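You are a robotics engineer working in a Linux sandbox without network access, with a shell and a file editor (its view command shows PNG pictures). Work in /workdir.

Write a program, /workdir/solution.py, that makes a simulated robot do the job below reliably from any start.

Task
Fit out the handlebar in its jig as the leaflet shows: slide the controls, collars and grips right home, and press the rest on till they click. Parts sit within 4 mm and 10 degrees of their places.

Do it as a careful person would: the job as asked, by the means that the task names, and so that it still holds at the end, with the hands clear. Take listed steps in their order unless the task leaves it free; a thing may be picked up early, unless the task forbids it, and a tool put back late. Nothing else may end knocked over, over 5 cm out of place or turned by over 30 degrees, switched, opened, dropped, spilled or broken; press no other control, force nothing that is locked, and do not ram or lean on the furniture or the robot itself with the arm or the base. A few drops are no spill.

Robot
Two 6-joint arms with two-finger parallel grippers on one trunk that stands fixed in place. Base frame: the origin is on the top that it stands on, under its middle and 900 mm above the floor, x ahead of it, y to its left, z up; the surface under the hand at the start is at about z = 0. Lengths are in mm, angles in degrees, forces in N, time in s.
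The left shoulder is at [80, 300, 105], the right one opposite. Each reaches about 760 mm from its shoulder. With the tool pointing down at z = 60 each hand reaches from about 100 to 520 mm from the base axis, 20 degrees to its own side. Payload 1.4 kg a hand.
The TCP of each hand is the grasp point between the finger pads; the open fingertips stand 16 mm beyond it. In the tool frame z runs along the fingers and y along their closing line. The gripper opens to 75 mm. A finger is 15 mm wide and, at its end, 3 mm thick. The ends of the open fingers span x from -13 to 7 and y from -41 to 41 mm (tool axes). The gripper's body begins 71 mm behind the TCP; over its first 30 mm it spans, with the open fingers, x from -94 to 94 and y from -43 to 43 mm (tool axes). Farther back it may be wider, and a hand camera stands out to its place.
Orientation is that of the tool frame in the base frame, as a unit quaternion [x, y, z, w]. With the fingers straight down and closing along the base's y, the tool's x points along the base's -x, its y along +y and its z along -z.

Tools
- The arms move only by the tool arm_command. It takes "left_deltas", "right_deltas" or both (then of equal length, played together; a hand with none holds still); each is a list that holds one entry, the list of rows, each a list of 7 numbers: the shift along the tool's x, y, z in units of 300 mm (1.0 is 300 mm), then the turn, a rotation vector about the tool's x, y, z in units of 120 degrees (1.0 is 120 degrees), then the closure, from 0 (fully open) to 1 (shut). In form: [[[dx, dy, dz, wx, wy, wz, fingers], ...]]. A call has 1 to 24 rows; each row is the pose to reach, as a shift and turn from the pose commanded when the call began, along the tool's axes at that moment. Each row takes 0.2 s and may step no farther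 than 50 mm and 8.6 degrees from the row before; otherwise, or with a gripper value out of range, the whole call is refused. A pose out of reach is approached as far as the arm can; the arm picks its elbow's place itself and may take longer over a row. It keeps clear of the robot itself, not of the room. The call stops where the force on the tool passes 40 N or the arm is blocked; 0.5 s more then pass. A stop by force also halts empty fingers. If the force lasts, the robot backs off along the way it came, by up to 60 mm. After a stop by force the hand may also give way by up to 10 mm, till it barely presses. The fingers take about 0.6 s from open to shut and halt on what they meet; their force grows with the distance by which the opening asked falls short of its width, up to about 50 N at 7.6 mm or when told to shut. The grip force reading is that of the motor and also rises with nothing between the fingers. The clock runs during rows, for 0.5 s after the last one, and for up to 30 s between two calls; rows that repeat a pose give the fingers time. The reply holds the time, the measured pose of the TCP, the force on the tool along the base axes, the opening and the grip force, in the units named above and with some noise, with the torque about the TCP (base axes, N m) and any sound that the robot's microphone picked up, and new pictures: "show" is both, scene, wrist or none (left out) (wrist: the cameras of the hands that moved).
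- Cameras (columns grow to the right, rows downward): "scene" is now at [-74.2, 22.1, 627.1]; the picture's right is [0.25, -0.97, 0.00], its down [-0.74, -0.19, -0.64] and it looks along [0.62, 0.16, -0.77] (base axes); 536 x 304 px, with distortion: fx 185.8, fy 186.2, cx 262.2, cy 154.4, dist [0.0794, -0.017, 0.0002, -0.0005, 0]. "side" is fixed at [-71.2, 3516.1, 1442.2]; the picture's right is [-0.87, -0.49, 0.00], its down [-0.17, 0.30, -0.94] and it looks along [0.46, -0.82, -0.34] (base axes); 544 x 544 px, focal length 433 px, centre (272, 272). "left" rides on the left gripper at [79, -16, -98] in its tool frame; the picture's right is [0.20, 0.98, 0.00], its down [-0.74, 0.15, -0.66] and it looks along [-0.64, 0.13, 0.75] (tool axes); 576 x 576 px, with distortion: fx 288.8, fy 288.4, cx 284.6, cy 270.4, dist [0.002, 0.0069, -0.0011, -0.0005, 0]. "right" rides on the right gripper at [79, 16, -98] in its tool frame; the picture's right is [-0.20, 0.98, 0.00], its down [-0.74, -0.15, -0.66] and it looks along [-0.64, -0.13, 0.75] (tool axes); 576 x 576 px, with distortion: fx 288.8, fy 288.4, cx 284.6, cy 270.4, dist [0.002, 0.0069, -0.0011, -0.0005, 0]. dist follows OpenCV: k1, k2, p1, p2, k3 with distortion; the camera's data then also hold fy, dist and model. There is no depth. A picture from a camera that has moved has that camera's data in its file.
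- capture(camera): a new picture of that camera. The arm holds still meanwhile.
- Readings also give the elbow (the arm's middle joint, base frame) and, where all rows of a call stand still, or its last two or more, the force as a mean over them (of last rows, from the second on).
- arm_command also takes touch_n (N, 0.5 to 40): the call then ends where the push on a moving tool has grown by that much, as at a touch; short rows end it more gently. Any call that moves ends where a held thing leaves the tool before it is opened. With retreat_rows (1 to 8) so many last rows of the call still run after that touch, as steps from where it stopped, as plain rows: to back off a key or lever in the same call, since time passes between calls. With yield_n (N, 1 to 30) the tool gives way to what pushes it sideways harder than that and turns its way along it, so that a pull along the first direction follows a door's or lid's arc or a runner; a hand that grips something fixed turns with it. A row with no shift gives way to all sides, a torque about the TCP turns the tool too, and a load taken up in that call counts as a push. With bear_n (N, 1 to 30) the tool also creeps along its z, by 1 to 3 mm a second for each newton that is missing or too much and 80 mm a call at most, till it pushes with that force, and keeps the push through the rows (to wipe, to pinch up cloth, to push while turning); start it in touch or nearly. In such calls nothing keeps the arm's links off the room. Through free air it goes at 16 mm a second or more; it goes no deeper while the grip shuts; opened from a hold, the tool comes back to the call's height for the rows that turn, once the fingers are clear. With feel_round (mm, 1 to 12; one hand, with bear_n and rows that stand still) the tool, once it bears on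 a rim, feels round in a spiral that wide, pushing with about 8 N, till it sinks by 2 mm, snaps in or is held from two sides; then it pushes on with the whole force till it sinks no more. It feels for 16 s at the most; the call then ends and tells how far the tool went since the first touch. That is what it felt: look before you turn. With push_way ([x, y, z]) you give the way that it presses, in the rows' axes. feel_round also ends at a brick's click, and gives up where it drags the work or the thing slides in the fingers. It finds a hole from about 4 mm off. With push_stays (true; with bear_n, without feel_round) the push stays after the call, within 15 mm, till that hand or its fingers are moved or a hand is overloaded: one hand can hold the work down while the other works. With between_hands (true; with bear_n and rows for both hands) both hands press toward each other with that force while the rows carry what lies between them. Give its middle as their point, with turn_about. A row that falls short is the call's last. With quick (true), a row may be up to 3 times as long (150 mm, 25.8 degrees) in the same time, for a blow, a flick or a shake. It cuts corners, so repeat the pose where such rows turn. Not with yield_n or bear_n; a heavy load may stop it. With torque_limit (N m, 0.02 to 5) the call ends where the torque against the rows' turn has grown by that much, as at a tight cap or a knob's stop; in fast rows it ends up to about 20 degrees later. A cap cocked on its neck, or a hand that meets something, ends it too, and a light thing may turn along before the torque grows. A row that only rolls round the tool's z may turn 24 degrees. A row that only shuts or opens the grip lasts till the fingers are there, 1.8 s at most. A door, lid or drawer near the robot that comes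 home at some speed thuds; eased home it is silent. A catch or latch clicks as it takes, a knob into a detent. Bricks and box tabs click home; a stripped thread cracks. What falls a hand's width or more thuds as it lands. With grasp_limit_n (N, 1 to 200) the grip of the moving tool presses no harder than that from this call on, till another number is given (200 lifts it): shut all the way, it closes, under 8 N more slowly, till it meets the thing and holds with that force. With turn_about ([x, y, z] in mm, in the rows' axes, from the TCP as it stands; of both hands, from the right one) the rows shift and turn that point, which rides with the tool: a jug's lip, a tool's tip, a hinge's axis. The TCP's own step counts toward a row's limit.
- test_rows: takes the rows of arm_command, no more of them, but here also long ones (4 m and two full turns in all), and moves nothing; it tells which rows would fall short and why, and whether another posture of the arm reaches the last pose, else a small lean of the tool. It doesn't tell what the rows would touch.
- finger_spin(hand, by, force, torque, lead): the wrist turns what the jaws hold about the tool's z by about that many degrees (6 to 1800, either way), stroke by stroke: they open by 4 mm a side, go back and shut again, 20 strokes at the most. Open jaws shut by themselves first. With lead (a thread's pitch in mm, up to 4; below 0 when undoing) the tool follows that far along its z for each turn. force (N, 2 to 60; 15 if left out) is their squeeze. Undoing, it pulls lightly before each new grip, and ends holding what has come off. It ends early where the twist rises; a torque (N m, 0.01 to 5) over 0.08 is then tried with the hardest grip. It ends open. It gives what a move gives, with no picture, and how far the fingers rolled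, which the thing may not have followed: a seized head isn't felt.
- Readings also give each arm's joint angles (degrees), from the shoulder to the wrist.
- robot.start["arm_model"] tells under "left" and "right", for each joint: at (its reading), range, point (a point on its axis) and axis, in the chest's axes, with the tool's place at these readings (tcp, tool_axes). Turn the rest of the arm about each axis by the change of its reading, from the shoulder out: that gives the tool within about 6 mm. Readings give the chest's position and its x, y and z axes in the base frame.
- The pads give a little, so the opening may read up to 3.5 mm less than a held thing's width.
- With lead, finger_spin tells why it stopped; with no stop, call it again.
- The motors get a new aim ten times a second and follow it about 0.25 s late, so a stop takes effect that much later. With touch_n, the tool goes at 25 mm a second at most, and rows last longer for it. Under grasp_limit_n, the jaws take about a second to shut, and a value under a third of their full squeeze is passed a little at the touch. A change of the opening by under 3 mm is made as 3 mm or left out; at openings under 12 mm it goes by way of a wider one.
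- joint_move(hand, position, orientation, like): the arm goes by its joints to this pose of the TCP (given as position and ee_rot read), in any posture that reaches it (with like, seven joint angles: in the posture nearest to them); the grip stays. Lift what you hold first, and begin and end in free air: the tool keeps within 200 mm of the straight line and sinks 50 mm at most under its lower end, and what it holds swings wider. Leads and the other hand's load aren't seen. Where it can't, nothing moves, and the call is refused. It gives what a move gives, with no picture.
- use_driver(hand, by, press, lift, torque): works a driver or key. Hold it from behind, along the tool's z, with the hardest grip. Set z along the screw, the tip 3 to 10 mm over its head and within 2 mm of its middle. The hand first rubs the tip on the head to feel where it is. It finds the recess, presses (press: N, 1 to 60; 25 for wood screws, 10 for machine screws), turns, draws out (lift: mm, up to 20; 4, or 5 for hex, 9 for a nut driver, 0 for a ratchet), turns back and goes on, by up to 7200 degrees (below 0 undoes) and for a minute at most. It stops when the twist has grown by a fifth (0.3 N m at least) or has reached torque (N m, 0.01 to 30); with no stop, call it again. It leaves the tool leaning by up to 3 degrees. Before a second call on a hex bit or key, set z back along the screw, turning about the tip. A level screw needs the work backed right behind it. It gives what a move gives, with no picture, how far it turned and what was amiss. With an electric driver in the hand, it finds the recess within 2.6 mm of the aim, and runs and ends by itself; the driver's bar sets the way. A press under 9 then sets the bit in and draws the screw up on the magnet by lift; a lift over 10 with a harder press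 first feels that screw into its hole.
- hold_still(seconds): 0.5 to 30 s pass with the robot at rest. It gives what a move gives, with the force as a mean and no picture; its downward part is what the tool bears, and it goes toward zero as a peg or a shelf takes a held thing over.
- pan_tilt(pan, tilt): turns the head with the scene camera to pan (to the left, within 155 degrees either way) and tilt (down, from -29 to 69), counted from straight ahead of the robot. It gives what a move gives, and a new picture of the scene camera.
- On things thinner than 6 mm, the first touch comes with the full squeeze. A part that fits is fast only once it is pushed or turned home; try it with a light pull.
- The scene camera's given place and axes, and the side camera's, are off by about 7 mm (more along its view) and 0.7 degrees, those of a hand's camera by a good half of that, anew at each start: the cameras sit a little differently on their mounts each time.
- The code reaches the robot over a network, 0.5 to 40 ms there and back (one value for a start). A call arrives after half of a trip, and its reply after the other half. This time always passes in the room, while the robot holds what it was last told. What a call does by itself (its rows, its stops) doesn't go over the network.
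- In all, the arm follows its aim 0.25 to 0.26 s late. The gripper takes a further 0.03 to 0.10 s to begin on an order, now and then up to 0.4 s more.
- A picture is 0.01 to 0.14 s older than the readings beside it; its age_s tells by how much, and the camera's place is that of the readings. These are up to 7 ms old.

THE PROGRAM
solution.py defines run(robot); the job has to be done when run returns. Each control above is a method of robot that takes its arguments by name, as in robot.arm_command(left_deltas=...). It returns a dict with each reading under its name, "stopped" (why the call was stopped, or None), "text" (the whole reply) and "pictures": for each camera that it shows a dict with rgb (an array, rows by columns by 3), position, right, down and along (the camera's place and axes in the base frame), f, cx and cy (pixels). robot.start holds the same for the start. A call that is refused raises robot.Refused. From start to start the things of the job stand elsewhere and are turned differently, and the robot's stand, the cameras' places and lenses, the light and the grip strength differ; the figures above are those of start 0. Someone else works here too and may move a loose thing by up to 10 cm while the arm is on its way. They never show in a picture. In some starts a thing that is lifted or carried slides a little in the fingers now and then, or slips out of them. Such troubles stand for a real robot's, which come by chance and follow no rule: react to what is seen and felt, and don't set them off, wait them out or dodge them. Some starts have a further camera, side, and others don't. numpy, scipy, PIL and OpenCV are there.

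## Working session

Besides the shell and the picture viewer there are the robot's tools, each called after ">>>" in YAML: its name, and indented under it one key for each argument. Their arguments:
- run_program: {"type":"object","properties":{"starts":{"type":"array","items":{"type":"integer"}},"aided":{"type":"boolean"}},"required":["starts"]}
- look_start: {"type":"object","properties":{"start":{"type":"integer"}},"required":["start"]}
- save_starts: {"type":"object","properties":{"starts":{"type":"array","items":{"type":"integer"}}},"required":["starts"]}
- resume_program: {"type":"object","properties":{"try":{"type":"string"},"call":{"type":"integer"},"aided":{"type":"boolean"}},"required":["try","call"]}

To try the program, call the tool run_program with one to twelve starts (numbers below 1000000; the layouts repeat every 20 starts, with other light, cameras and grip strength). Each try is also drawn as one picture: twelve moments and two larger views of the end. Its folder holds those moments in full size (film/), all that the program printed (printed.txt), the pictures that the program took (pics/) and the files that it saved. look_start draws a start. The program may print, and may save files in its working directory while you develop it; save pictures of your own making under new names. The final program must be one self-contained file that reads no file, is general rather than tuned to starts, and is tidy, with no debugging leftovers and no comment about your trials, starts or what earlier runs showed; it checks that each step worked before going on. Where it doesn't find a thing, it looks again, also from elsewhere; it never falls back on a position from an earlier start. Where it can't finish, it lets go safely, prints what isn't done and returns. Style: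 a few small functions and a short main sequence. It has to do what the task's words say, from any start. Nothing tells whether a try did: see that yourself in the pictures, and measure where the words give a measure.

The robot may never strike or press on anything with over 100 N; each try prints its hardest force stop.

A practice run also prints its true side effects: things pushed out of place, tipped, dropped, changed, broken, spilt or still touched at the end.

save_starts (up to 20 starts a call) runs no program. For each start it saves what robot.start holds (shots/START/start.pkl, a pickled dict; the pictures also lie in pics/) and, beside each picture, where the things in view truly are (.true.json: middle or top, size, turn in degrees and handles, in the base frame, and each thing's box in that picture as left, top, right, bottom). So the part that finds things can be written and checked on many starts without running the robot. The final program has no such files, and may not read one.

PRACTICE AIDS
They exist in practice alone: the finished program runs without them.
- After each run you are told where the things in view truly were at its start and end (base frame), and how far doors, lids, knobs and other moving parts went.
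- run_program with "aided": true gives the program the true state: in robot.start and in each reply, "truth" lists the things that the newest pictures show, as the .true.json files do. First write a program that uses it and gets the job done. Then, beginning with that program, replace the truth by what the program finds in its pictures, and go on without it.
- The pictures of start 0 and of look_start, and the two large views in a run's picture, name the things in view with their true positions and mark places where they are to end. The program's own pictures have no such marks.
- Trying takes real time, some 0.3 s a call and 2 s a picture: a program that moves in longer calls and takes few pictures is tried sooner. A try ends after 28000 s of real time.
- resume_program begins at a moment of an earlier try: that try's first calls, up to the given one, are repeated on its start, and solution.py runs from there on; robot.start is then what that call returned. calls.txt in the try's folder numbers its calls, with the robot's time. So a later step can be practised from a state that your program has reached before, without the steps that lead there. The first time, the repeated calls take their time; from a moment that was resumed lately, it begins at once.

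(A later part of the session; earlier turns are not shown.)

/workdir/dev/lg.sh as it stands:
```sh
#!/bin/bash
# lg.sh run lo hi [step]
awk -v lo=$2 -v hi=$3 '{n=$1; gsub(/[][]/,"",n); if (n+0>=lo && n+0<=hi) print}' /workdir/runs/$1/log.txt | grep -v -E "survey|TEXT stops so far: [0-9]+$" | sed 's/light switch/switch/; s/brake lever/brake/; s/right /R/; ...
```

>>> run_program:
  starts: [1002,1005,1007,1008,1010,1011,131,143,144,145,146,147]
  aided: true

```text
start 1002: the program ran to its end; ended at 1530 s after 704 calls; force stops 0; side effects: none; picture: runs/037_start1002/film.png
truly, at the start (base frame, mm): brass bell middle [374.0, 212.0, 42.0], turned -90.0 degrees; hand brake lever middle [309.0, 340.0, 33.0], turned -90.0 degrees; light switch middle [381.0, 102.0, 35.0], turned -90.0 degrees; thumb throttle middle [310.0, -200.0, 33.0], turned -90.0 degrees; grip collar middle [240.0, 308.0, 28.0], turned 162.0 degrees; ribbed grip middle [382.0, 358.0, 28.0], turned 180.0 degrees; grip collar middle [240.0, -204.0, 28.0], turned -5.0 degrees; ribbed grip middle [382.0, -254.0, 28.0], turned -180.0 degrees; bar end cap middle [240.0, 356.0, 28.0], turned 174.0 degrees; bar end cap middle [240.0, -252.0, 28.0], turned 174.0 degrees; speed display middle [378.0, 158.0, 19.0], turned -90.0 degrees; display cover middle [308.0, -276.0, 21.0], turned -90.0 degrees; power key middle [360.0, -174.0, 20.0], turned -90.0 degrees; front lamp middle [379.0, 267.0, 32.0], turned -90.0 degrees; turn signal middle [336.0, -142.0, 24.0], turned -90.0 degrees; turn signal middle [388.0, -142.0, 24.0], turned -90.0 degrees
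truly, at the end (base frame, mm): brass bell middle [247.0, 135.0, 98.0], turned -91.0 degrees; hand brake lever middle [268.0, 202.0, 87.0], turned -89.0 degrees; light switch middle [244.0, 5.0, 90.0], turned -91.0 degrees; thumb throttle middle [239.0, -13.0, 89.0], turned -91.0 degrees; grip collar middle [251.0, 168.0, 93.0], turned 179.0 degrees; ribbed grip middle [252.0, 223.0, 93.0], turned -1.0 degrees; grip collar middle [249.0, -27.0, 93.0], turned -1.0 degrees; ribbed grip middle [248.0, -82.0, 93.0], turned -1.0 degrees; bar end cap middle [253.0, 280.0, 94.0], turned 170.0 degrees; bar end cap middle [247.0, -139.0, 94.0], turned -1.0 degrees; speed display middle [256.0, 70.0, 113.0], turned -91.0 degrees; display cover middle [256.0, 70.0, 115.0], turned -91.0 degrees; power key middle [210.0, 71.0, 114.0], turned -91.0 degrees; front lamp middle [318.0, 69.0, 110.0], turned -91.0 degrees; turn signal middle [318.0, 111.0, 102.0], turned -90.0 degrees; turn signal middle [317.0, 27.0, 102.0], turned -91.0 degrees
truly, parts that move: wheel hub bearing slides from 0 (shut) to 7 (open) mm: 0 at the start, 0 to 0 on the way, 0 at the end; crimp press sliding table slides from 0 (shut) to 120 (open) mm: 120 at the start, 120 to 120 on the way, 120 at the end
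All parts are fitted.

start 1005: the program ran to its end; ended at 1356 s after 625 calls; force stops 0; side effects: none; picture: runs/037_start1005/film.png
truly, at the start (base frame, mm): brass bell middle [374.0, 212.0, 42.0], turned -90.0 degrees; hand brake lever middle [309.0, 340.0, 33.0], turned -90.0 degrees; light switch middle [381.0, 102.0, 35.0], turned -90.0 degrees; thumb throttle middle [310.0, -200.0, 33.0], turned -90.0 degrees; grip collar middle [240.0, 308.0, 28.0], turned 162.0 degrees; ribbed grip middle [382.0, 358.0, 28.0], turned 180.0 degrees; grip collar middle [240.0, -204.0, 28.0], turned -5.0 degrees; ribbed grip middle [382.0, -254.0, 28.0], turned -180.0 degrees; bar end cap middle [240.0, 356.0, 28.0], turned 174.0 degrees; bar end cap middle [240.0, -252.0, 28.0], turned 174.0 degrees; speed display middle [378.0, 158.0, 19.0], turned -90.0 degrees; display cover middle [308.0, -276.0, 21.0], turned -90.0 degrees; power key middle [360.0, -174.0, 20.0], turned -90.0 degrees; front lamp middle [379.0, 267.0, 32.0], turned -90.0 degrees; turn signal middle [336.0, -142.0, 24.0], turned -90.0 degrees; turn signal middle [388.0, -142.0, 24.0], turned -90.0 degrees
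truly, at the end (base frame, mm): brass bell middle [247.0, 135.0, 98.0], turned -91.0 degrees; hand brake lever middle [268.0, 202.0, 87.0], turned -89.0 degrees; light switch middle [244.0, 5.0, 90.0], turned -91.0 degrees; thumb throttle middle [239.0, -13.0, 89.0], turned -91.0 degrees; grip collar middle [251.0, 168.0, 93.0], turned -2.0 degrees; ribbed grip middle [252.0, 223.0, 93.0], turned -1.0 degrees; grip collar middle [249.0, -27.0, 93.0], turned -1.0 degrees; ribbed grip middle [248.0, -82.0, 93.0], turned -1.0 degrees; bar end cap middle [253.0, 280.0, 94.0], turned 179.0 degrees; bar end cap middle [247.0, -139.0, 94.0], turned -3.0 degrees; speed display middle [256.0, 70.0, 113.0], turned -90.0 degrees; display cover middle [256.0, 70.0, 115.0], turned -91.0 degrees; power key middle [210.0, 71.0, 114.0], turned -91.0 degrees; front lamp middle [318.0, 69.0, 110.0], turned -92.0 degrees; turn signal middle [318.0, 111.0, 102.0], turned -91.0 degrees; turn signal middle [317.0, 27.0, 102.0], turned -90.0 degrees
truly, parts that move: wheel hub bearing slides from 0 (shut) to 7 (open) mm: 0 at the start, 0 to 0 on the way, 0 at the end
All parts are fitted.

start 1007: the program ran to its end; ended at 1328 s after 615 calls; force stops 0; side effects: none; picture: runs/037_start1007/film.png
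truly, at the start (base frame, mm): brass bell middle [374.0, 212.0, 42.0], turned -90.0 degrees; hand brake lever middle [309.0, 340.0, 33.0], turned -90.0 degrees; light switch middle [381.0, 102.0, 35.0], turned -90.0 degrees; thumb throttle middle [310.0, -200.0, 33.0], turned -90.0 degrees; grip collar middle [240.0, 308.0, 28.0], turned 162.0 degrees; ribbed grip middle [382.0, 358.0, 28.0], turned 180.0 degrees; grip collar middle [240.0, -204.0, 28.0], turned -5.0 degrees; ribbed grip middle [382.0, -254.0, 28.0], turned -180.0 degrees; bar end cap middle [240.0, 356.0, 28.0], turned 174.0 degrees; bar end cap middle [240.0, -252.0, 28.0], turned 174.0 degrees; speed display middle [378.0, 158.0, 19.0], turned -90.0 degrees; display cover middle [308.0, -276.0, 21.0], turned -90.0 degrees; power key middle [360.0, -174.0, 20.0], turned -90.0 degrees; front lamp middle [379.0, 267.0, 32.0], turned -90.0 degrees; turn signal middle [336.0, -142.0, 24.0], turned -90.0 degrees; turn signal middle [388.0, -142.0, 24.0], turned -90.0 degrees
truly, at the end (base frame, mm): brass bell middle [247.0, 135.0, 98.0], turned -91.0 degrees; hand brake lever middle [268.0, 202.0, 87.0], turned -89.0 degrees; light switch middle [245.0, 5.0, 90.0], turned -91.0 degrees; thumb throttle middle [239.0, -13.0, 89.0], turned -91.0 degrees; grip collar middle [252.0, 168.0, 93.0], turned -1.0 degrees; ribbed grip middle [252.0, 223.0, 93.0], turned -1.0 degrees; grip collar middle [249.0, -27.0, 93.0], turned -1.0 degrees; ribbed grip middle [248.0, -82.0, 93.0], turned -180.0 degrees; bar end cap middle [253.0, 280.0, 94.0], turned 175.0 degrees; bar end cap middle [247.0, -139.0, 94.0], turned -1.0 degrees; speed display middle [256.0, 70.0, 113.0], turned -91.0 degrees; display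 cover middle [256.0, 70.0, 115.0], turned -91.0 degrees; power key middle [210.0, 71.0, 114.0], turned -91.0 degrees; front lamp middle [318.0, 69.0, 110.0], turned -93.0 degrees; turn signal middle [317.0, 27.0, 102.0], turned -91.0 degrees; turn signal middle [318.0, 111.0, 102.0], turned -91.0 degrees
All parts are fitted.

start 1008: the program ran to its end; ended at 1367 s after 623 calls; force stops 0; side effects: none; picture: runs/037_start1008/film.png
truly, at the start (base frame, mm): brass bell middle [374.0, 212.0, 42.0], turned -90.0 degrees; hand brake lever middle [309.0, 340.0, 33.0], turned -90.0 degrees; light switch middle [381.0, 102.0, 35.0], turned -90.0 degrees; thumb throttle middle [310.0, -200.0, 33.0], turned -90.0 degrees; grip collar middle [240.0, 308.0, 28.0], turned 162.0 degrees; ribbed grip middle [382.0, 358.0, 28.0], turned 180.0 degrees; grip collar middle [240.0, -204.0, 28.0], turned -5.0 degrees; ribbed grip middle [382.0, -254.0, 28.0], turned -180.0 degrees; bar end cap middle [240.0, 356.0, 28.0], turned 174.0 degrees; bar end cap middle [240.0, -252.0, 28.0], turned 174.0 degrees; speed display middle [378.0, 158.0, 19.0], turned -90.0 degrees; display cover middle [308.0, -276.0, 21.0], turned -90.0 degrees; power key middle [360.0, -174.0, 20.0], turned -90.0 degrees; front lamp middle [379.0, 267.0, 32.0], turned -90.0 degrees; turn signal middle [336.0, -142.0, 24.0], turned -90.0 degrees; turn signal middle [388.0, -142.0, 24.0], turned -90.0 degrees
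truly, at the end (base frame, mm): brass bell middle [248.0, 135.0, 99.0], turned -91.0 degrees; hand brake lever middle [268.0, 202.0, 87.0], turned -89.0 degrees; light switch middle [245.0, 5.0, 90.0], turned -91.0 degrees; thumb throttle middle [239.0, -13.0, 89.0], turned -91.0 degrees; grip collar middle [251.0, 168.0, 93.0], turned 57.0 degrees; ribbed grip middle [252.0, 223.0, 93.0], turned -1.0 degrees; grip collar middle [249.0, -27.0, 93.0], turned -1.0 degrees; ribbed grip middle [248.0, -82.0, 93.0], turned -1.0 degrees; bar end cap middle [253.0, 280.0, 94.0], turned 176.0 degrees; bar end cap middle [247.0, -139.0, 94.0], turned -3.0 degrees; speed display middle [256.0, 70.0, 113.0], turned -91.0 degrees; display cover middle [256.0, 70.0, 115.0], turned -91.0 degrees; power key middle [210.0, 71.0, 114.0], turned -91.0 degrees; front lamp middle [318.0, 69.0, 110.0], turned -91.0 degrees; turn signal middle [318.0, 111.0, 102.0], turned -96.0 degrees; turn signal middle [316.0, 27.0, 102.0], turned -92.0 degrees
All parts are fitted.

start 1010: the program ran to its end; ended at 1431 s after 645 calls; force stops 0; side effects: none; picture: runs/037_start1010/film.png
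truly, at the start (base frame, mm): brass bell middle [374.0, 212.0, 42.0], turned -90.0 degrees; hand brake lever middle [309.0, 340.0, 33.0], turned -90.0 degrees; light switch middle [381.0, 102.0, 35.0], turned -90.0 degrees; thumb throttle middle [310.0, -200.0, 33.0], turned -90.0 degrees; grip collar middle [240.0, 308.0, 28.0], turned 162.0 degrees; ribbed grip middle [382.0, 358.0, 28.0], turned 180.0 degrees; grip collar middle [240.0, -204.0, 28.0], turned -5.0 degrees; ribbed grip middle [382.0, -254.0, 28.0], turned -180.0 degrees; bar end cap middle [240.0, 356.0, 28.0], turned 174.0 degrees; bar end cap middle [240.0, -252.0, 28.0], turned 174.0 degrees; speed display middle [378.0, 158.0, 19.0], turned -90.0 degrees; display cover middle [308.0, -276.0, 21.0], turned -90.0 degrees; power key middle [360.0, -174.0, 20.0], turned -90.0 degrees; front lamp middle [379.0, 267.0, 32.0], turned -90.0 degrees; turn signal middle [336.0, -142.0, 24.0], turned -90.0 degrees; turn signal middle [388.0, -142.0, 24.0], turned -90.0 degrees
truly, at the end (base frame, mm): brass bell middle [248.0, 136.0, 99.0], turned -91.0 degrees; hand brake lever middle [269.0, 202.0, 87.0], turned -90.0 degrees; light switch middle [244.0, 6.0, 90.0], turned -91.0 degrees; thumb throttle middle [239.0, -12.0, 89.0], turned -91.0 degrees; grip collar middle [251.0, 169.0, 93.0], turned 153.0 degrees; ribbed grip middle [252.0, 224.0, 93.0], turned -1.0 degrees; grip collar middle [249.0, -26.0, 93.0], turned -1.0 degrees; ribbed grip middle [248.0, -81.0, 93.0], turned -1.0 degrees; bar end cap middle [253.0, 281.0, 94.0], turned 171.0 degrees; bar end cap middle [247.0, -138.0, 94.0], turned 179.0 degrees; speed display middle [256.0, 71.0, 113.0], turned -91.0 degrees; display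 cover middle [256.0, 71.0, 115.0], turned -90.0 degrees; power key middle [210.0, 72.0, 114.0], turned -91.0 degrees; front lamp middle [318.0, 70.0, 110.0], turned -91.0 degrees; turn signal middle [318.0, 112.0, 102.0], turned -91.0 degrees; turn signal middle [316.0, 28.0, 102.0], turned -90.0 degrees
All parts are fitted.

start 1011: the program ran to its end; ended at 1281 s after 593 calls; force stops 0; side effects: none; picture: runs/037_start1011/film.png
truly, at the start (base frame, mm): brass bell middle [374.0, 212.0, 42.0], turned -90.0 degrees; hand brake lever middle [309.0, 340.0, 33.0], turned -90.0 degrees; light switch middle [381.0, 102.0, 35.0], turned -90.0 degrees; thumb throttle middle [310.0, -200.0, 33.0], turned -90.0 degrees; grip collar middle [240.0, 308.0, 28.0], turned 162.0 degrees; ribbed grip middle [382.0, 358.0, 28.0], turned 180.0 degrees; ribbed grip middle [382.0, -254.0, 28.0], turned -180.0 degrees; bar end cap middle [240.0, 356.0, 28.0], turned 174.0 degrees; speed display middle [378.0, 158.0, 19.0], turned -90.0 degrees; display cover middle [308.0, -276.0, 21.0], turned -90.0 degrees; power key middle [360.0, -174.0, 20.0], turned -90.0 degrees; front lamp middle [379.0, 267.0, 32.0], turned -90.0 degrees; turn signal middle [336.0, -142.0, 24.0], turned -90.0 degrees; turn signal middle [388.0, -142.0, 24.0], turned -90.0 degrees; crimp press sliding table middle [540.0, -360.0, 38.0], slid to 120.0 (shut 0.0, open 120.0); wheel hub bearing middle [320.0, -470.0, 41.0], slid to 0.0 (shut 0.0, open 7.0)
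truly, at the end (base frame, mm): brass bell middle [248.0, 135.0, 99.0], turned -91.0 degrees; hand brake lever middle [268.0, 201.0, 87.0], turned -89.0 degrees; grip collar middle [251.0, 168.0, 93.0], turned -2.0 degrees; ribbed grip middle [252.0, 223.0, 93.0], turned -1.0 degrees; ribbed grip middle [248.0, -82.0, 93.0], turned -1.0 degrees; bar end cap middle [247.0, -140.0, 94.0], turned -2.0 degrees; speed display middle [256.0, 70.0, 113.0], turned -91.0 degrees; display cover middle [256.0, 70.0, 115.0], turned -91.0 degrees; power key middle [210.0, 70.0, 114.0], turned -91.0 degrees; front lamp middle [318.0, 69.0, 110.0], turned -91.0 degrees; turn signal middle [318.0, 111.0, 102.0], turned -91.0 degrees; wheel hub bearing middle [320.0, -470.0, 41.0], slid to 0.0 (shut 0.0, open 7.0); wheel hub middle [320.0, -470.0, 19.0], turned 0.0 degrees; wheel hub bearing middle [260.0, -560.0, 41.0], slid to 0.0 (shut 0.0, open 7.0); wheel hub middle [260.0, -560.0, 19.0], turned 0.0 degrees; bare handlebar middle [265.0, 70.0, 68.0], turned -91.0 degrees
truly, parts that move: crimp press sliding table slides from 0 (shut) to 120 (open) mm: 120 at the start, 120 to 120 on the way, 120 at the end; wheel hub bearing slides from 0 (shut) to 7 (open) mm: 0 at the start, 0 to 0 on the way, 0 at the end; pack charger mode dial turns from 0 (shut) to 120 (open) degrees: 0 at the start, 0 to 0 on the way, 0 at the end; programmer pin clamp turns from 0 (shut) to 100 (open) degrees: 100 at the start, 100 to 100 on the way, 100 at the end; service bench left top drawer slides from 0 (shut) to 368 (open) mm: 0 at the start, 0 to 0 on the way, 0 at the end; pack charger start button slides from 0 (shut) to 3 (open) mm: -0 at the start, -0 to -0 on the way, -0 at the end; programmer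 start button slides from 0 (shut) to 3 (open) mm: -0 at the start, -0 to -0 on the way, -0 at the end; programmer speed limit dial turns from 0 (shut) to 120 (open) degrees: 0 at the start, 0 to 0 on the way, 0 at the end
All parts are fitted.

start 131: the program ran to its end; ended at 688 s after 332 calls; force stops 0; side effects: none; picture: runs/037_start131/film.png
truly, at the start (base frame, mm): brass bell middle [374.0, 212.0, 42.0], turned -90.0 degrees; hand brake lever middle [309.0, 340.0, 33.0], turned -90.0 degrees; light switch middle [381.0, 102.0, 35.0], turned -90.0 degrees; thumb throttle middle [310.0, -200.0, 33.0], turned -90.0 degrees; grip collar middle [240.0, 308.0, 28.0], turned 162.0 degrees; ribbed grip middle [382.0, 358.0, 28.0], turned 180.0 degrees; ribbed grip middle [382.0, -254.0, 28.0], turned -180.0 degrees; bar end cap middle [240.0, 356.0, 28.0], turned 174.0 degrees; speed display middle [378.0, 158.0, 19.0], turned -90.0 degrees; display cover middle [308.0, -276.0, 21.0], turned -90.0 degrees; power key middle [360.0, -174.0, 20.0], turned -90.0 degrees; front lamp middle [379.0, 267.0, 32.0], turned -90.0 degrees; turn signal middle [336.0, -142.0, 24.0], turned -90.0 degrees; turn signal middle [388.0, -142.0, 24.0], turned -90.0 degrees; crimp press sliding table middle [540.0, -360.0, 38.0], slid to 120.0 (shut 0.0, open 120.0); wheel hub bearing middle [320.0, -470.0, 41.0], slid to 0.0 (shut 0.0, open 7.0)
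truly, at the end (base frame, mm): brass bell middle [374.0, 212.0, 42.0], turned -90.0 degrees; hand brake lever middle [309.0, 340.0, 33.0], turned -90.0 degrees; light switch middle [187.0, -176.0, 20.0], turned -81.0 degrees; thumb throttle middle [310.0, -200.0, 33.0], turned -90.0 degrees; grip collar middle [240.0, 308.0, 28.0], turned 170.0 degrees; ribbed grip middle [382.0, 358.0, 28.0], turned 180.0 degrees; grip collar middle [240.0, -204.0, 28.0], turned -6.0 degrees; ribbed grip middle [382.0, -254.0, 28.0], turned -180.0 degrees; bar end cap middle [240.0, 356.0, 28.0], turned 174.0 degrees; bar end cap middle [240.0, -252.0, 28.0], turned 174.0 degrees; speed display middle [378.0, 158.0, 19.0], turned -90.0 degrees; display cover middle [308.0, -276.0, 21.0], turned -90.0 degrees; power key middle [360.0, -174.0, 20.0], turned -90.0 degrees; front lamp middle [378.0, 267.0, 32.0], turned -90.0 degrees; turn signal middle [336.0, -142.0, 24.0], turned -90.0 degrees; turn signal middle [388.0, -142.0, 24.0], turned -90.0 degrees
truly, parts that move: crimp press sliding table slides from 0 (shut) to 120 (open) mm: 120 at the start, 120 to 120 on the way, 120 at the end; wheel hub bearing slides from 0 (shut) to 7 (open) mm: 0 at the start, 0 to 0 on the way, 0 at the end; pack charger mode dial turns from 0 (shut) to 120 (open) degrees: 0 at the start, 0 to 0 on the way, 0 at the end; programmer pin clamp turns from 0 (shut) to 100 (open) degrees: 100 at the start, 100 to 100 on the way, 100 at the end; service bench left top drawer slides from 0 (shut) to 368 (open) mm: 0 at the start, 0 to 0 on the way, 0 at the end
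Giving up: the light switch could not be found.
Not fitted: light switch, bell, throttle, brake lever, right collar, left collar, right grip, left grip, right end cap, left end cap, display, cover, key, lamp, right signal, left signal

start 143: the program ran to its end; ended at 611 s after 287 calls; force stops 0; side effects: none; picture: runs/037_start143/film.png
truly, at the start (base frame, mm): brass bell middle [374.0, 212.0, 42.0], turned -90.0 degrees; hand brake lever middle [309.0, 340.0, 33.0], turned -90.0 degrees; light switch middle [381.0, 102.0, 35.0], turned -90.0 degrees; thumb throttle middle [310.0, -200.0, 33.0], turned -90.0 degrees; grip collar middle [240.0, 308.0, 28.0], turned 162.0 degrees; ribbed grip middle [382.0, 358.0, 28.0], turned 180.0 degrees; grip collar middle [240.0, -204.0, 28.0], turned -5.0 degrees; ribbed grip middle [382.0, -254.0, 28.0], turned -180.0 degrees; bar end cap middle [240.0, 356.0, 28.0], turned 174.0 degrees; bar end cap middle [240.0, -252.0, 28.0], turned 174.0 degrees; speed display middle [378.0, 158.0, 19.0], turned -90.0 degrees; display cover middle [308.0, -276.0, 21.0], turned -90.0 degrees; power key middle [360.0, -174.0, 20.0], turned -90.0 degrees; front lamp middle [379.0, 267.0, 32.0], turned -90.0 degrees; turn signal middle [336.0, -142.0, 24.0], turned -90.0 degrees; turn signal middle [388.0, -142.0, 24.0], turned -90.0 degrees
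truly, at the end (base frame, mm): brass bell middle [380.0, 212.0, 44.0], turned -90.0 degrees; hand brake lever middle [317.0, 334.0, 40.0], turned -92.0 degrees; light switch middle [381.0, 102.0, 35.0], turned -90.0 degrees; thumb throttle middle [310.0, -200.0, 33.0], turned -90.0 degrees; grip collar middle [239.0, 308.0, 28.0], turned 0.0 degrees; ribbed grip middle [382.0, 358.0, 28.0], turned 180.0 degrees; grip collar middle [252.0, -166.0, 28.0], turned 179.0 degrees; ribbed grip middle [382.0, -254.0, 28.0], turned -180.0 degrees; bar end cap middle [312.0, 325.0, 28.0], turned -166.0 degrees; bar end cap middle [243.0, -235.0, 24.0], turned 89.0 degrees; speed display middle [377.0, 159.0, 19.0], turned -90.0 degrees; display cover middle [308.0, -276.0, 21.0], turned -90.0 degrees; power key middle [362.0, -174.0, 20.0], turned -90.0 degrees; front lamp middle [443.0, 265.0, 19.0], turned -89.0 degrees; turn signal middle [335.0, -140.0, 25.0], turned -119.0 degrees; turn signal middle [380.0, -122.0, 24.0], turned -90.0 degrees
truly, parts that move: wheel hub bearing slides from 0 (shut) to 7 (open) mm: 0 at the start, 0 to 0 on the way, 0 at the end

start 144: the program ran to its end; ended at 649 s after 298 calls; force stops 0; side effects: none; picture: runs/037_start144/film.png
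truly, at the start (base frame, mm): brass bell middle [374.0, 212.0, 42.0], turned -90.0 degrees; hand brake lever middle [309.0, 340.0, 33.0], turned -90.0 degrees; light switch middle [381.0, 102.0, 35.0], turned -90.0 degrees; thumb throttle middle [310.0, -200.0, 33.0], turned -90.0 degrees; grip collar middle [240.0, 308.0, 28.0], turned 162.0 degrees; ribbed grip middle [382.0, 358.0, 28.0], turned 180.0 degrees; ribbed grip middle [382.0, -254.0, 28.0], turned -180.0 degrees; bar end cap middle [240.0, 356.0, 28.0], turned 174.0 degrees; speed display middle [378.0, 158.0, 19.0], turned -90.0 degrees; display cover middle [308.0, -276.0, 21.0], turned -90.0 degrees; power key middle [360.0, -174.0, 20.0], turned -90.0 degrees; front lamp middle [379.0, 267.0, 32.0], turned -90.0 degrees; turn signal middle [336.0, -142.0, 24.0], turned -90.0 degrees; turn signal middle [388.0, -142.0, 24.0], turned -90.0 degrees; crimp press sliding table middle [540.0, -360.0, 38.0], slid to 120.0 (shut 0.0, open 120.0); wheel hub bearing middle [320.0, -470.0, 41.0], slid to 0.0 (shut 0.0, open 7.0)
truly, at the end (base frame, mm): brass bell middle [248.0, 209.0, 32.0], turned -77.0 degrees; hand brake lever middle [309.0, 339.0, 44.0], turned -83.0 degrees; light switch middle [381.0, 102.0, 35.0], turned -90.0 degrees; thumb throttle middle [310.0, -200.0, 33.0], turned -90.0 degrees; grip collar middle [245.0, 328.0, 21.0], turned 93.0 degrees; ribbed grip middle [382.0, 358.0, 29.0], turned 180.0 degrees; grip collar middle [242.0, -207.0, 29.0], turned 144.0 degrees; ribbed grip middle [382.0, -254.0, 28.0], turned -180.0 degrees; bar end cap middle [240.0, 356.0, 28.0], turned 180.0 degrees; bar end cap middle [253.0, -184.0, 24.0], turned 92.0 degrees; speed display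 middle [378.0, 158.0, 19.0], turned -91.0 degrees; display cover middle [308.0, -276.0, 21.0], turned -90.0 degrees; power key middle [388.0, -184.0, 20.0], turned -99.0 degrees; front lamp middle [341.0, 225.0, 31.0], turned 3.0 degrees; turn signal middle [336.0, -142.0, 24.0], turned -106.0 degrees; turn signal middle [375.0, -195.0, 23.0], turned 149.0 degrees
truly, parts that move: crimp press sliding table slides from 0 (shut) to 120 (open) mm: 120 at the start, 120 to 120 on the way, 120 at the end; wheel hub bearing slides from 0 (shut) to 7 (open) mm: 0 at the start, 0 to 0 on the way, 0 at the end; programmer start button slides from 0 (shut) to 3 (open) mm: -0 at the start, -0 to -0 on the way, -0 at the end; programmer speed limit dial turns from 0 (shut) to 120 (open) degrees: 0 at the start, 0 to 0 on the way, 0 at the end; service bench left top drawer slides from 0 (shut) to 368 (open) mm: 0 at the start, 0 to 0 on the way, 0 at the end; pack charger start button slides from 0 (shut) to 3 (open) mm: -0 at the start, -0 to -0 on the way, -0 at the end; pack charger mode dial turns from 0 (shut) to 120 (open) degrees: 0 at the start, 0 to 0 on the way, 0 at the end

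start 145: the program ran to its end; ended at 567 s after 267 calls; force stops 0; side effects: none; picture: runs/037_start145/film.png
truly, at the start (base frame, mm): brass bell middle [374.0, 212.0, 42.0], turned -90.0 degrees; hand brake lever middle [309.0, 340.0, 33.0], turned -90.0 degrees; light switch middle [381.0, 102.0, 35.0], turned -90.0 degrees; thumb throttle middle [310.0, -200.0, 33.0], turned -90.0 degrees; grip collar middle [240.0, 308.0, 28.0], turned 162.0 degrees; ribbed grip middle [382.0, 358.0, 28.0], turned 180.0 degrees; grip collar middle [240.0, -204.0, 28.0], turned -5.0 degrees; ribbed grip middle [382.0, -254.0, 28.0], turned -180.0 degrees; bar end cap middle [240.0, 356.0, 28.0], turned 174.0 degrees; bar end cap middle [240.0, -252.0, 28.0], turned 174.0 degrees; speed display middle [378.0, 158.0, 19.0], turned -90.0 degrees; display cover middle [308.0, -276.0, 21.0], turned -90.0 degrees; power key middle [360.0, -174.0, 20.0], turned -90.0 degrees; front lamp middle [379.0, 267.0, 32.0], turned -90.0 degrees; turn signal middle [336.0, -142.0, 24.0], turned -90.0 degrees; turn signal middle [388.0, -142.0, 24.0], turned -90.0 degrees
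truly, at the end (base frame, mm): brass bell middle [403.0, 210.0, 36.0], turned -98.0 degrees; hand brake lever middle [313.0, 337.0, 37.0], turned -91.0 degrees; light switch middle [381.0, 102.0, 35.0], turned -90.0 degrees; thumb throttle middle [310.0, -200.0, 33.0], turned -90.0 degrees; grip collar middle [242.0, 308.0, 28.0], turned -180.0 degrees; ribbed grip middle [382.0, 358.0, 29.0], turned 180.0 degrees; grip collar middle [238.0, -226.0, 21.0], turned 94.0 degrees; ribbed grip middle [382.0, -254.0, 29.0], turned -180.0 degrees; bar end cap middle [287.0, 329.0, 19.0], turned -5.0 degrees; bar end cap middle [245.0, -206.0, 33.0], turned 53.0 degrees; speed display middle [381.0, 158.0, 19.0], turned -90.0 degrees; display cover middle [308.0, -276.0, 21.0], turned -90.0 degrees; power key middle [360.0, -174.0, 20.0], turned -90.0 degrees; front lamp middle [405.0, 237.0, 29.0], turned -92.0 degrees; turn signal middle [281.0, -175.0, 22.0], turned 69.0 degrees; turn signal middle [462.0, -285.0, 10.0], turned 115.0 degrees

start 146: the program ran to its end; ended at 603 s after 276 calls; force stops 0; side effects: none; picture: runs/037_start146/film.png
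truly, at the start (base frame, mm): brass bell middle [374.0, 212.0, 42.0], turned -90.0 degrees; hand brake lever middle [309.0, 340.0, 33.0], turned -90.0 degrees; light switch middle [381.0, 102.0, 35.0], turned -90.0 degrees; thumb throttle middle [310.0, -200.0, 33.0], turned -90.0 degrees; grip collar middle [240.0, 308.0, 28.0], turned 162.0 degrees; ribbed grip middle [382.0, 358.0, 28.0], turned 180.0 degrees; grip collar middle [240.0, -204.0, 28.0], turned -5.0 degrees; ribbed grip middle [382.0, -254.0, 28.0], turned -180.0 degrees; bar end cap middle [240.0, 356.0, 28.0], turned 174.0 degrees; bar end cap middle [240.0, -252.0, 28.0], turned 174.0 degrees; speed display middle [378.0, 158.0, 19.0], turned -90.0 degrees; display cover middle [308.0, -276.0, 21.0], turned -90.0 degrees; power key middle [360.0, -174.0, 20.0], turned -90.0 degrees; front lamp middle [379.0, 267.0, 32.0], turned -90.0 degrees; turn signal middle [336.0, -142.0, 24.0], turned -90.0 degrees; turn signal middle [388.0, -142.0, 24.0], turned -90.0 degrees
truly, at the end (base frame, mm): brass bell middle [370.0, 217.0, 49.0], turned -91.0 degrees; hand brake lever middle [316.0, 336.0, 37.0], turned -93.0 degrees; light switch middle [381.0, 102.0, 35.0], turned -90.0 degrees; thumb throttle middle [310.0, -200.0, 33.0], turned -90.0 degrees; grip collar middle [238.0, 323.0, 22.0], turned 118.0 degrees; ribbed grip middle [382.0, 358.0, 28.0], turned 180.0 degrees; grip collar middle [242.0, -188.0, 28.0], turned -180.0 degrees; ribbed grip middle [382.0, -254.0, 28.0], turned -180.0 degrees; bar end cap middle [240.0, 370.0, 25.0], turned 90.0 degrees; bar end cap middle [241.0, -252.0, 28.0], turned -180.0 degrees; speed display middle [375.0, 159.0, 19.0], turned -90.0 degrees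; display cover middle [308.0, -276.0, 21.0], turned -90.0 degrees; power key middle [362.0, -174.0, 20.0], turned -90.0 degrees; front lamp middle [378.0, 267.0, 32.0], turned -90.0 degrees; turn signal middle [336.0, -142.0, 24.0], turned -91.0 degrees; turn signal middle [369.0, -108.0, 24.0], turned -91.0 degrees
truly, parts that move: wheel hub bearing slides from 0 (shut) to 7 (open) mm: 0 at the start, 0 to 0 on the way, 0 at the end

start 147: the program ran to its end; ended at 637 s after 293 calls; force stops 0; side effects: handlebar collar r on the floor; picture: runs/037_start147/film.png
truly, at the start (base frame, mm): brass bell middle [374.0, 212.0, 42.0], turned -90.0 degrees; hand brake lever middle [309.0, 340.0, 33.0], turned -90.0 degrees; light switch middle [381.0, 102.0, 35.0], turned -90.0 degrees; thumb throttle middle [310.0, -200.0, 33.0], turned -90.0 degrees; grip collar middle [240.0, 308.0, 28.0], turned 162.0 degrees; ribbed grip middle [382.0, 358.0, 28.0], turned 180.0 degrees; grip collar middle [240.0, -204.0, 28.0], turned -5.0 degrees; ribbed grip middle [382.0, -254.0, 28.0], turned -180.0 degrees; bar end cap middle [240.0, 356.0, 28.0], turned 174.0 degrees; bar end cap middle [240.0, -252.0, 28.0], turned 174.0 degrees; speed display middle [378.0, 158.0, 19.0], turned -90.0 degrees; display cover middle [308.0, -276.0, 21.0], turned -90.0 degrees; power key middle [360.0, -174.0, 20.0], turned -90.0 degrees; front lamp middle [379.0, 267.0, 32.0], turned -90.0 degrees; turn signal middle [336.0, -142.0, 24.0], turned -90.0 degrees; turn signal middle [388.0, -142.0, 24.0], turned -90.0 degrees
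truly, at the end (base frame, mm): brass bell middle [345.0, 255.0, 27.0], turned -158.0 degrees; hand brake lever middle [312.0, 342.0, 45.0], turned -87.0 degrees; light switch middle [382.0, 102.0, 35.0], turned -90.0 degrees; thumb throttle middle [310.0, -200.0, 33.0], turned -90.0 degrees; grip collar middle [243.0, 316.0, 27.0], turned 111.0 degrees; ribbed grip middle [382.0, 358.0, 29.0], turned 180.0 degrees; ribbed grip middle [382.0, -254.0, 28.0], turned -180.0 degrees; bar end cap middle [256.0, 338.0, 24.0], turned 89.0 degrees; bar end cap middle [241.0, -252.0, 28.0], turned 180.0 degrees; speed display middle [377.0, 160.0, 19.0], turned -90.0 degrees; display cover middle [308.0, -276.0, 21.0], turned -90.0 degrees; power key middle [360.0, -175.0, 20.0], turned -90.0 degrees; front lamp middle [382.0, 267.0, 32.0], turned -90.0 degrees; turn signal middle [343.0, -108.0, 24.0], turned 58.0 degrees; turn signal middle [279.0, -182.0, 22.0], turned 96.0 degrees; wheel hub bearing middle [320.0, -470.0, 41.0], slid to 0.0 (shut 0.0, open 7.0)
truly, parts that move: wheel hub bearing slides from 0 (shut) to 7 (open) mm: 0 at the start, 0 to 0 on the way, 0 at the end; pack charger mode dial turns from 0 (shut) to 120 (open) degrees: 0 at the start, 0 to 0 on the way, 0 at the end
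```

```bash
cd /workdir; cp -r src dev/src_v12; for r in 1002 1005 1007 1008 1010 1011; do echo "== $r"; grep -E "PRINT|stopped|leant|out of reach" runs/037_start$r/log.txt | grep -v "All parts" | cut -c1-150; done; W=170 dev/lg.sh 037_start131 20 60 | grep -v "TEXT joint F" | grep -v found | head -30
```

```text
== 1002
[271] TEXT arm_c stopped in row 2 (left hand): the held thing left the tool; the commanded pose is now the measured one F [-2.8, 0.4, -0.7] [-0.5, 1.5
[299] PRINT Setback: the fingers missed the right end cap.
[505] TEXT arm_c stopped in row 3 (right hand): the arm was blocked (hand on something outside); the commanded pose is now the measured one F [-1.0, 0
[508] PRINT Setback: the key does not click.
[542] TEXT arm_c stopped in row 3 (right hand): the arm was blocked (hand on something outside); the commanded pose is now the measured one F [-0.6, 0
[551] PRINT Setback: the key is not home.
== 1005
[252] TEXT arm_c stopped in row 2 (right hand): the held thing left the tool; the commanded pose is now the measured one F [-1.0, -0.3, -0.7] [0.4, 1.
[440] PRINT Setback: the fingers missed the key.
== 1007
[295] TEXT arm_c stopped in row 2 (left hand): the held thing left the tool; the commanded pose is now the measured one F [-2.1, -0.4, -0.7] [-0.1, 0.
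[363] TEXT arm_c heard: snap | stopped in row 4 (left hand): the arm was blocked; the commanded pose is now the measured one F [0.0, 1.5, -2.6] [0.6, 
== 1008
[34] PRINT Setback: the hand does not get to the light switch.
[266] TEXT arm_c stopped in row 3 (right hand): the held thing left the tool; the commanded pose is now the measured one F [0.2, -0.1, -1.6] [-0.9, -0
[300] TEXT arm_c stopped in row 2 (left hand): the held thing left the tool; the commanded pose is now the measured one F [-1.1, -0.7, -1.9] [-0.4, 1.
[404] PRINT Setback: the cover has been moved.
== 1010
[33] PRINT Setback: the hand does not get to the light switch.
[65] TEXT arm_c stopped in row 18 (right hand): the arm was blocked; the commanded pose is now the measured one F [0.6, -0.8, -0.4] [-0.2, -0.5, 0.1]
[66] SETBACK in slide the hand was stopped
[66] PRINT Setback: the hand was stopped.
[76] TEXT arm_c stopped in row 2 (right hand): the arm was blocked; the commanded pose is now the measured one F [0.4, -0.8, 0.5] [-0.3, -0.9, 0.1]
[77] SETBACK in slide the hand was stopped
[77] PRINT Setback: the hand was stopped.
[86] TEXT arm_c stopped in row 19 (right hand): the arm was blocked; the commanded pose is now the measured one F [-0.1, 0.2, -0.2] [-0.1, -0.7, -0.3]
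[87] SETBACK in slide the hand was stopped
[87] PRINT Setback: the hand was stopped.
[325] TEXT arm_c stopped in row 2 (left hand): the held thing left the tool; the commanded pose is now the measured one F [1.0, -1.4, 1.4] [-0.3, -0.4
[384] TEXT arm_c heard: snap | stopped in row 7 (right hand): the arm was blocked; the commanded pose is now the measured one F [-1.0, 1.7, 0.8] [0.7,
[387] TEXT arm_c heard: snap | stopped in row 11 (left hand): the arm was blocked; the commanded pose is now the measured one F [-0.1, 4.0, -0.4] [-0.
[590] PRINT Setback: the hand does not get to the left signal.
== 1011
[153] PRINT Setback: the hand does not get to the brake lever.
[260] TEXT arm_c stopped in row 1 (right hand): the held thing left the tool; the commanded pose is now the measured one F [-0.4, -0.9, -2.5] [0.0, 0.
[292] TEXT arm_c stopped in row 2 (left hand): the held thing left the tool; the commanded pose is now the measured one F [-0.1, -0.5, 1.1] [0.4, -0.5
[24] >> pick
[24] PLAN switch Rt 47.5 lean 20 [91, 90] 39.8 merit 0.07 
[27] seen switch q j61 j60 69 rel [135.3 96.2 -55.8 0.2 0.1 0.8] tcp [-3.6 -8.8 34.4] f [0.9 1.4 1.2] op 56.0 d [-0.1 0.8 0.4] -90 t 0
[29] seen switch q j61 j62 67 rel [135.3 95.9 -55.6 0. 0.1 1.3] tcp [-2.6 -7.4 37.7] f [2.7 3.2 1.1] op 56.0 d [-0. 1.1 0.1] -90 t 0
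[32] seen switch q j69 67 rel [135.4 96.5 -55.9 0.7 -0.1 0.5] tcp [-4.2 -5.5 4.9] f [4.6 4.3 0.6] op 56.0 d [-0.2 0.5 0.4] -90 t 0
[34] seen switch q j62 j65 66 rel [136.1 95.6 -55.8 0.6 -0.2 -0.1] tcp [-3.9 -4.9 7.6] f [5.1 5.2 0.5] op 56.0 d [-0.9 1.4 0.4] -90 t 0
[37] held switch q j64 j63 73 71 rel [136.7 95.9 -18.1 0.4 -0.2 0.3] tcp [-4.3 -4.6 7.6] f [-3.3 -3.4 -1.6] op 40.2 d [-0.5 1.1 -0.3] -90 t 0
[38] TEXT arm_c stopped in row 20 (Rhand): the held thing Lthe tool; the commanded pose is now the measured one F [1.6, -0.8, -0.3] [0.4, 1.3, 0.1]
[39] PRINT Setback: the hand was stopped.
[39] >> recover
[41] SETBACK in see_held the switch slipped out of the fingers
```

```bash
cd /workdir; grep -hE "DROP|SKIP" runs/037_start14*/log.txt | sed -e "s/'centre': //g; s/'size': //g; s/'yaw': //g; s/'tilt': //g; s/\.0//g; s/}, {.*}\]/}/" | cut -c1-150 | sort -k3,4 
```

```text
[38] DROP bell from [375.  213.7 114.1] to [{[403, 212, 36], [38, 46, 61], -91, 76} views []
[40] DROP bell from [377.6 213.8  88.4] to [{[381, 212, 44], [38, 46, 61], -90, 14} views [40]
[43] DROP bell from [376.7 213.2 137.7] to [{[248, 209, 32], [38, 46, 61], -77, 81} views [43]
[46] DROP bell from [374.8 218.6 134.6] to [{[370, 217, 49], [38, 46, 61], -91, 0} views [41, 43, 46]
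[50] DROP bell from [362.8 232.3 139.3] to [{[345, 256, 27], [38, 46, 61], -161, 82} views [42, 44, 46, 48, 50]
[249] DROP brake lever from [292.6 285.5  79.4] to [{[313, 337, 37], [113, 69, 42], -91, 15} views [241, 243, 245, 247, 249]
[258] DROP brake lever from [294.5 286.6  67.6] to [{[316, 336, 38], [113, 69, 42], -93, 20} views [250, 252, 254, 256, 258]
[268] DROP brake lever from [291.9 290.8  69.2] to [{[317, 334, 40], [113, 69, 42], -92, 35} views [260, 262, 264, 266, 268]
[274] DROP brake lever from [290.2 291.3  66.5] to [{[309, 339, 44], [113, 69, 42], -83, 38} views [266, 268, 270, 272, 274]
[281] DROP brake lever from [293.9 289.1  68.6] to [{[312, 342, 45], [113, 69, 42], -87, 40} views [273, 275, 277, 279, 281]
[148] DROP display from [380.1 155.5 128.4] to [{[381, 158, 19], [40, 50, 14], -90, 0} views [148]
[155] DROP display from [376.4 157.8  40.8] to [{[375, 159, 19], [40, 50, 14], -90, 0} views []
[160] DROP display from [377.4 158.2 130.5] to [{[377, 159, 19], [40, 50, 14], -90, 0} views []
[179] DROP display from [377.4 157.4  51.1] to [{[377, 160, 19], [40, 50, 14], -90, 0} views [179]
[179] DROP display from [378.4 158.3  42.6] to [{[378, 158, 19], [40, 50, 14], -91, 0} views [179]
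[101] DROP key from [ 359.8 -174.4  103.8] to [{[360, -175, 20], [14, 14, 15], -90, 0} views [95, 97, 99, 101]
[94] DROP key from [ 361.5 -174.6   87.2] to [{[362, -174, 20], [14, 14, 15], -90, 0} views [88, 90, 92, 94]
[97] DROP key from [ 361.7 -174.6   73. ] to [{[362, -174, 20], [14, 14, 15], -90, 0} views [91, 93, 95, 97]
[99] DROP key from [ 358.7 -176.2   52.5] to [{[359, -175, 20], [14, 14, 15], -90, 0} views [93, 95, 97, 99]
[73] SKIP key the fingers missed the key
[266] DROP lamp from [372.8 236.2 132.9] to [{[405, 237, 29], [32, 33, 39], -92, 90} views []
[275] DROP lamp from [378.7 266.3 162.7] to [{[378, 267, 32], [32, 33, 39], -90, 0} views []
[286] DROP lamp from [377.3 266.9  80.9] to [{[443, 265, 19], [32, 33, 39], -89, 165} views []
[297] DROP lamp from [376.8 268.5  65.1] to [{[341, 225, 31], [32, 33, 39], 3, 165} views [289, 291, 293, 295, 297]
[285] SKIP lamp the lamp is not where it was
[198] DROP left collar from [242.6 306.9  70.8] to [{[242, 308, 28], [32, 32, 10], -180, 90} views [193, 195, 198]
[206] DROP left collar from [248.9 303.1  92.5] to [{[238, 323, 22], [32, 32, 10], 118, 160} views [201, 203, 206]
[212] DROP left collar from [236.7 307.3  59.1] to [{[239, 308, 28], [32, 32, 10], 0, 90} views [207, 209, 212]
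[227] DROP left collar from [248.6 304.1  95. ] to [{[245, 328, 21], [32, 32, 10], 93, 165} views [221, 223, 225, 227]
[229] DROP left collar from [249.2 302.   93.4] to [{[243, 316, 27], [32, 32, 10], 111, 154} views [224, 226, 229]
[105] DROP left end cap from [248.8 305.5  92.1] to [{[287, 329, 19], [32, 32, 14], -5, 180} views [97, 99, 101, 103, 105]
[120] DROP left end cap from [240.5 345.5  67.8] to [{[240, 370, 25], [32, 32, 14], 90, 150} views [114, 116, 118, 120]
[120] DROP left end cap from [247.9 310.9  90.9] to [{[313, 325, 28], [32, 32, 14], -166, 90} views [112, 114, 116, 118, 120]
[125] DROP left end cap from [240.  356.3  60.6] to [{[240, 356, 28], [32, 32, 14], 180, 90} views [119, 121, 123, 125]
[130] DROP left end cap from [246.8 315.7  84.3] to [{[256, 338, 24], [32, 32, 14], 89, 159} views [124, 126, 128, 130]
[218] SKIP left signal the hand met something on its way
[234] DROP left signal from [ 335.2 -142.8   48.9] to [{[336, -142, 24], [20, 20, 23], -91, 0} views [230, 232, 234]
[238] DROP left signal from [ 338.2 -149.6   85.9] to [{[335, -140, 25], [20, 20, 23], -119, 66} views [234, 236, 238]
[248] DROP left signal from [ 359.5 -149.7   78. ] to [{[375, -195, 23], [20, 20, 23], 144, 100} views []
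[258] DROP left signal from [ 336.6 -154.6   72. ] to [{[343, -108, 24], [20, 20, 23], 58, 180} views [254, 256, 258]
[64] DROP right collar from [ 240.  -200.3   62.7] to [{[240, -219, 22], [32, 32, 10], 91, 160} views [58, 60, 62, 64]
[65] DROP right collar from [ 251.2 -163.4   93.4] to [{[252, -166, 28], [32, 32, 10], 179, 90} views [62, 65]
[70] DROP right collar from [ 238.4 -203.8   60.1] to [{[241, -204, 28], [32, 32, 10], -180, 90} views [64, 66, 68, 70]
[70] DROP right collar from [ 241.1 -187.2   74.4] to [{[242, -188, 28], [32, 32, 10], -180, 90} views [66, 68, 70]
[75] DROP right collar from [ 249.6 -162.7   94.2] to [{[250, -165, 28], [32, 32, 10], 0, 90} views [72, 75]
[177] DROP right end cap from [ 249.9 -196.2   83.4] to [{[245, -206, 33], [32, 32, 14], 53, 126} views [171, 173, 175, 177]
[182] DROP right end cap from [ 237.9 -251.4   58.7] to [{[241, -252, 28], [32, 32, 14], -180, 90} views [176, 178, 180, 182]
[185] DROP right end cap from [ 242.5 -230.1   68.9] to [{[243, -235, 24], [32, 32, 14], 89, 157} views [179, 181, 183, 185]
[204] DROP right end cap from [ 239.2 -251.5   60.9] to [{[241, -252, 28], [32, 32, 14], 180, 90} views [198, 200, 202, 204]
[204] DROP right end cap from [ 253.2 -165.3   95.4] to [{[253, -185, 24], [32, 32, 14], 92, 155} views [201, 204]
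[127] DROP right signal from [ 337.5 -142.3   52.2] to [{[281, -175, 22], [20, 20, 23], 69, 90} views [123, 125, 127]
[142] DROP right signal from [ 369.3 -110.4  100.2] to [{[369, -108, 24], [20, 20, 23], -91, 0} views [140, 142]
[146] DROP right signal from [ 380.3 -125.    93.5] to [{[380, -122, 24], [20, 20, 23], -90, 0} views [146]
[157] DROP right signal from [ 342.  -141.4   55.5] to [{[336, -142, 24], [20, 20, 23], -106, 0} views [151, 153, 155, 157]
[158] DROP right signal from [ 331.  -143.6   87.3] to [{[279, -182, 22], [20, 20, 23], 96, 90} views [155, 158]
```

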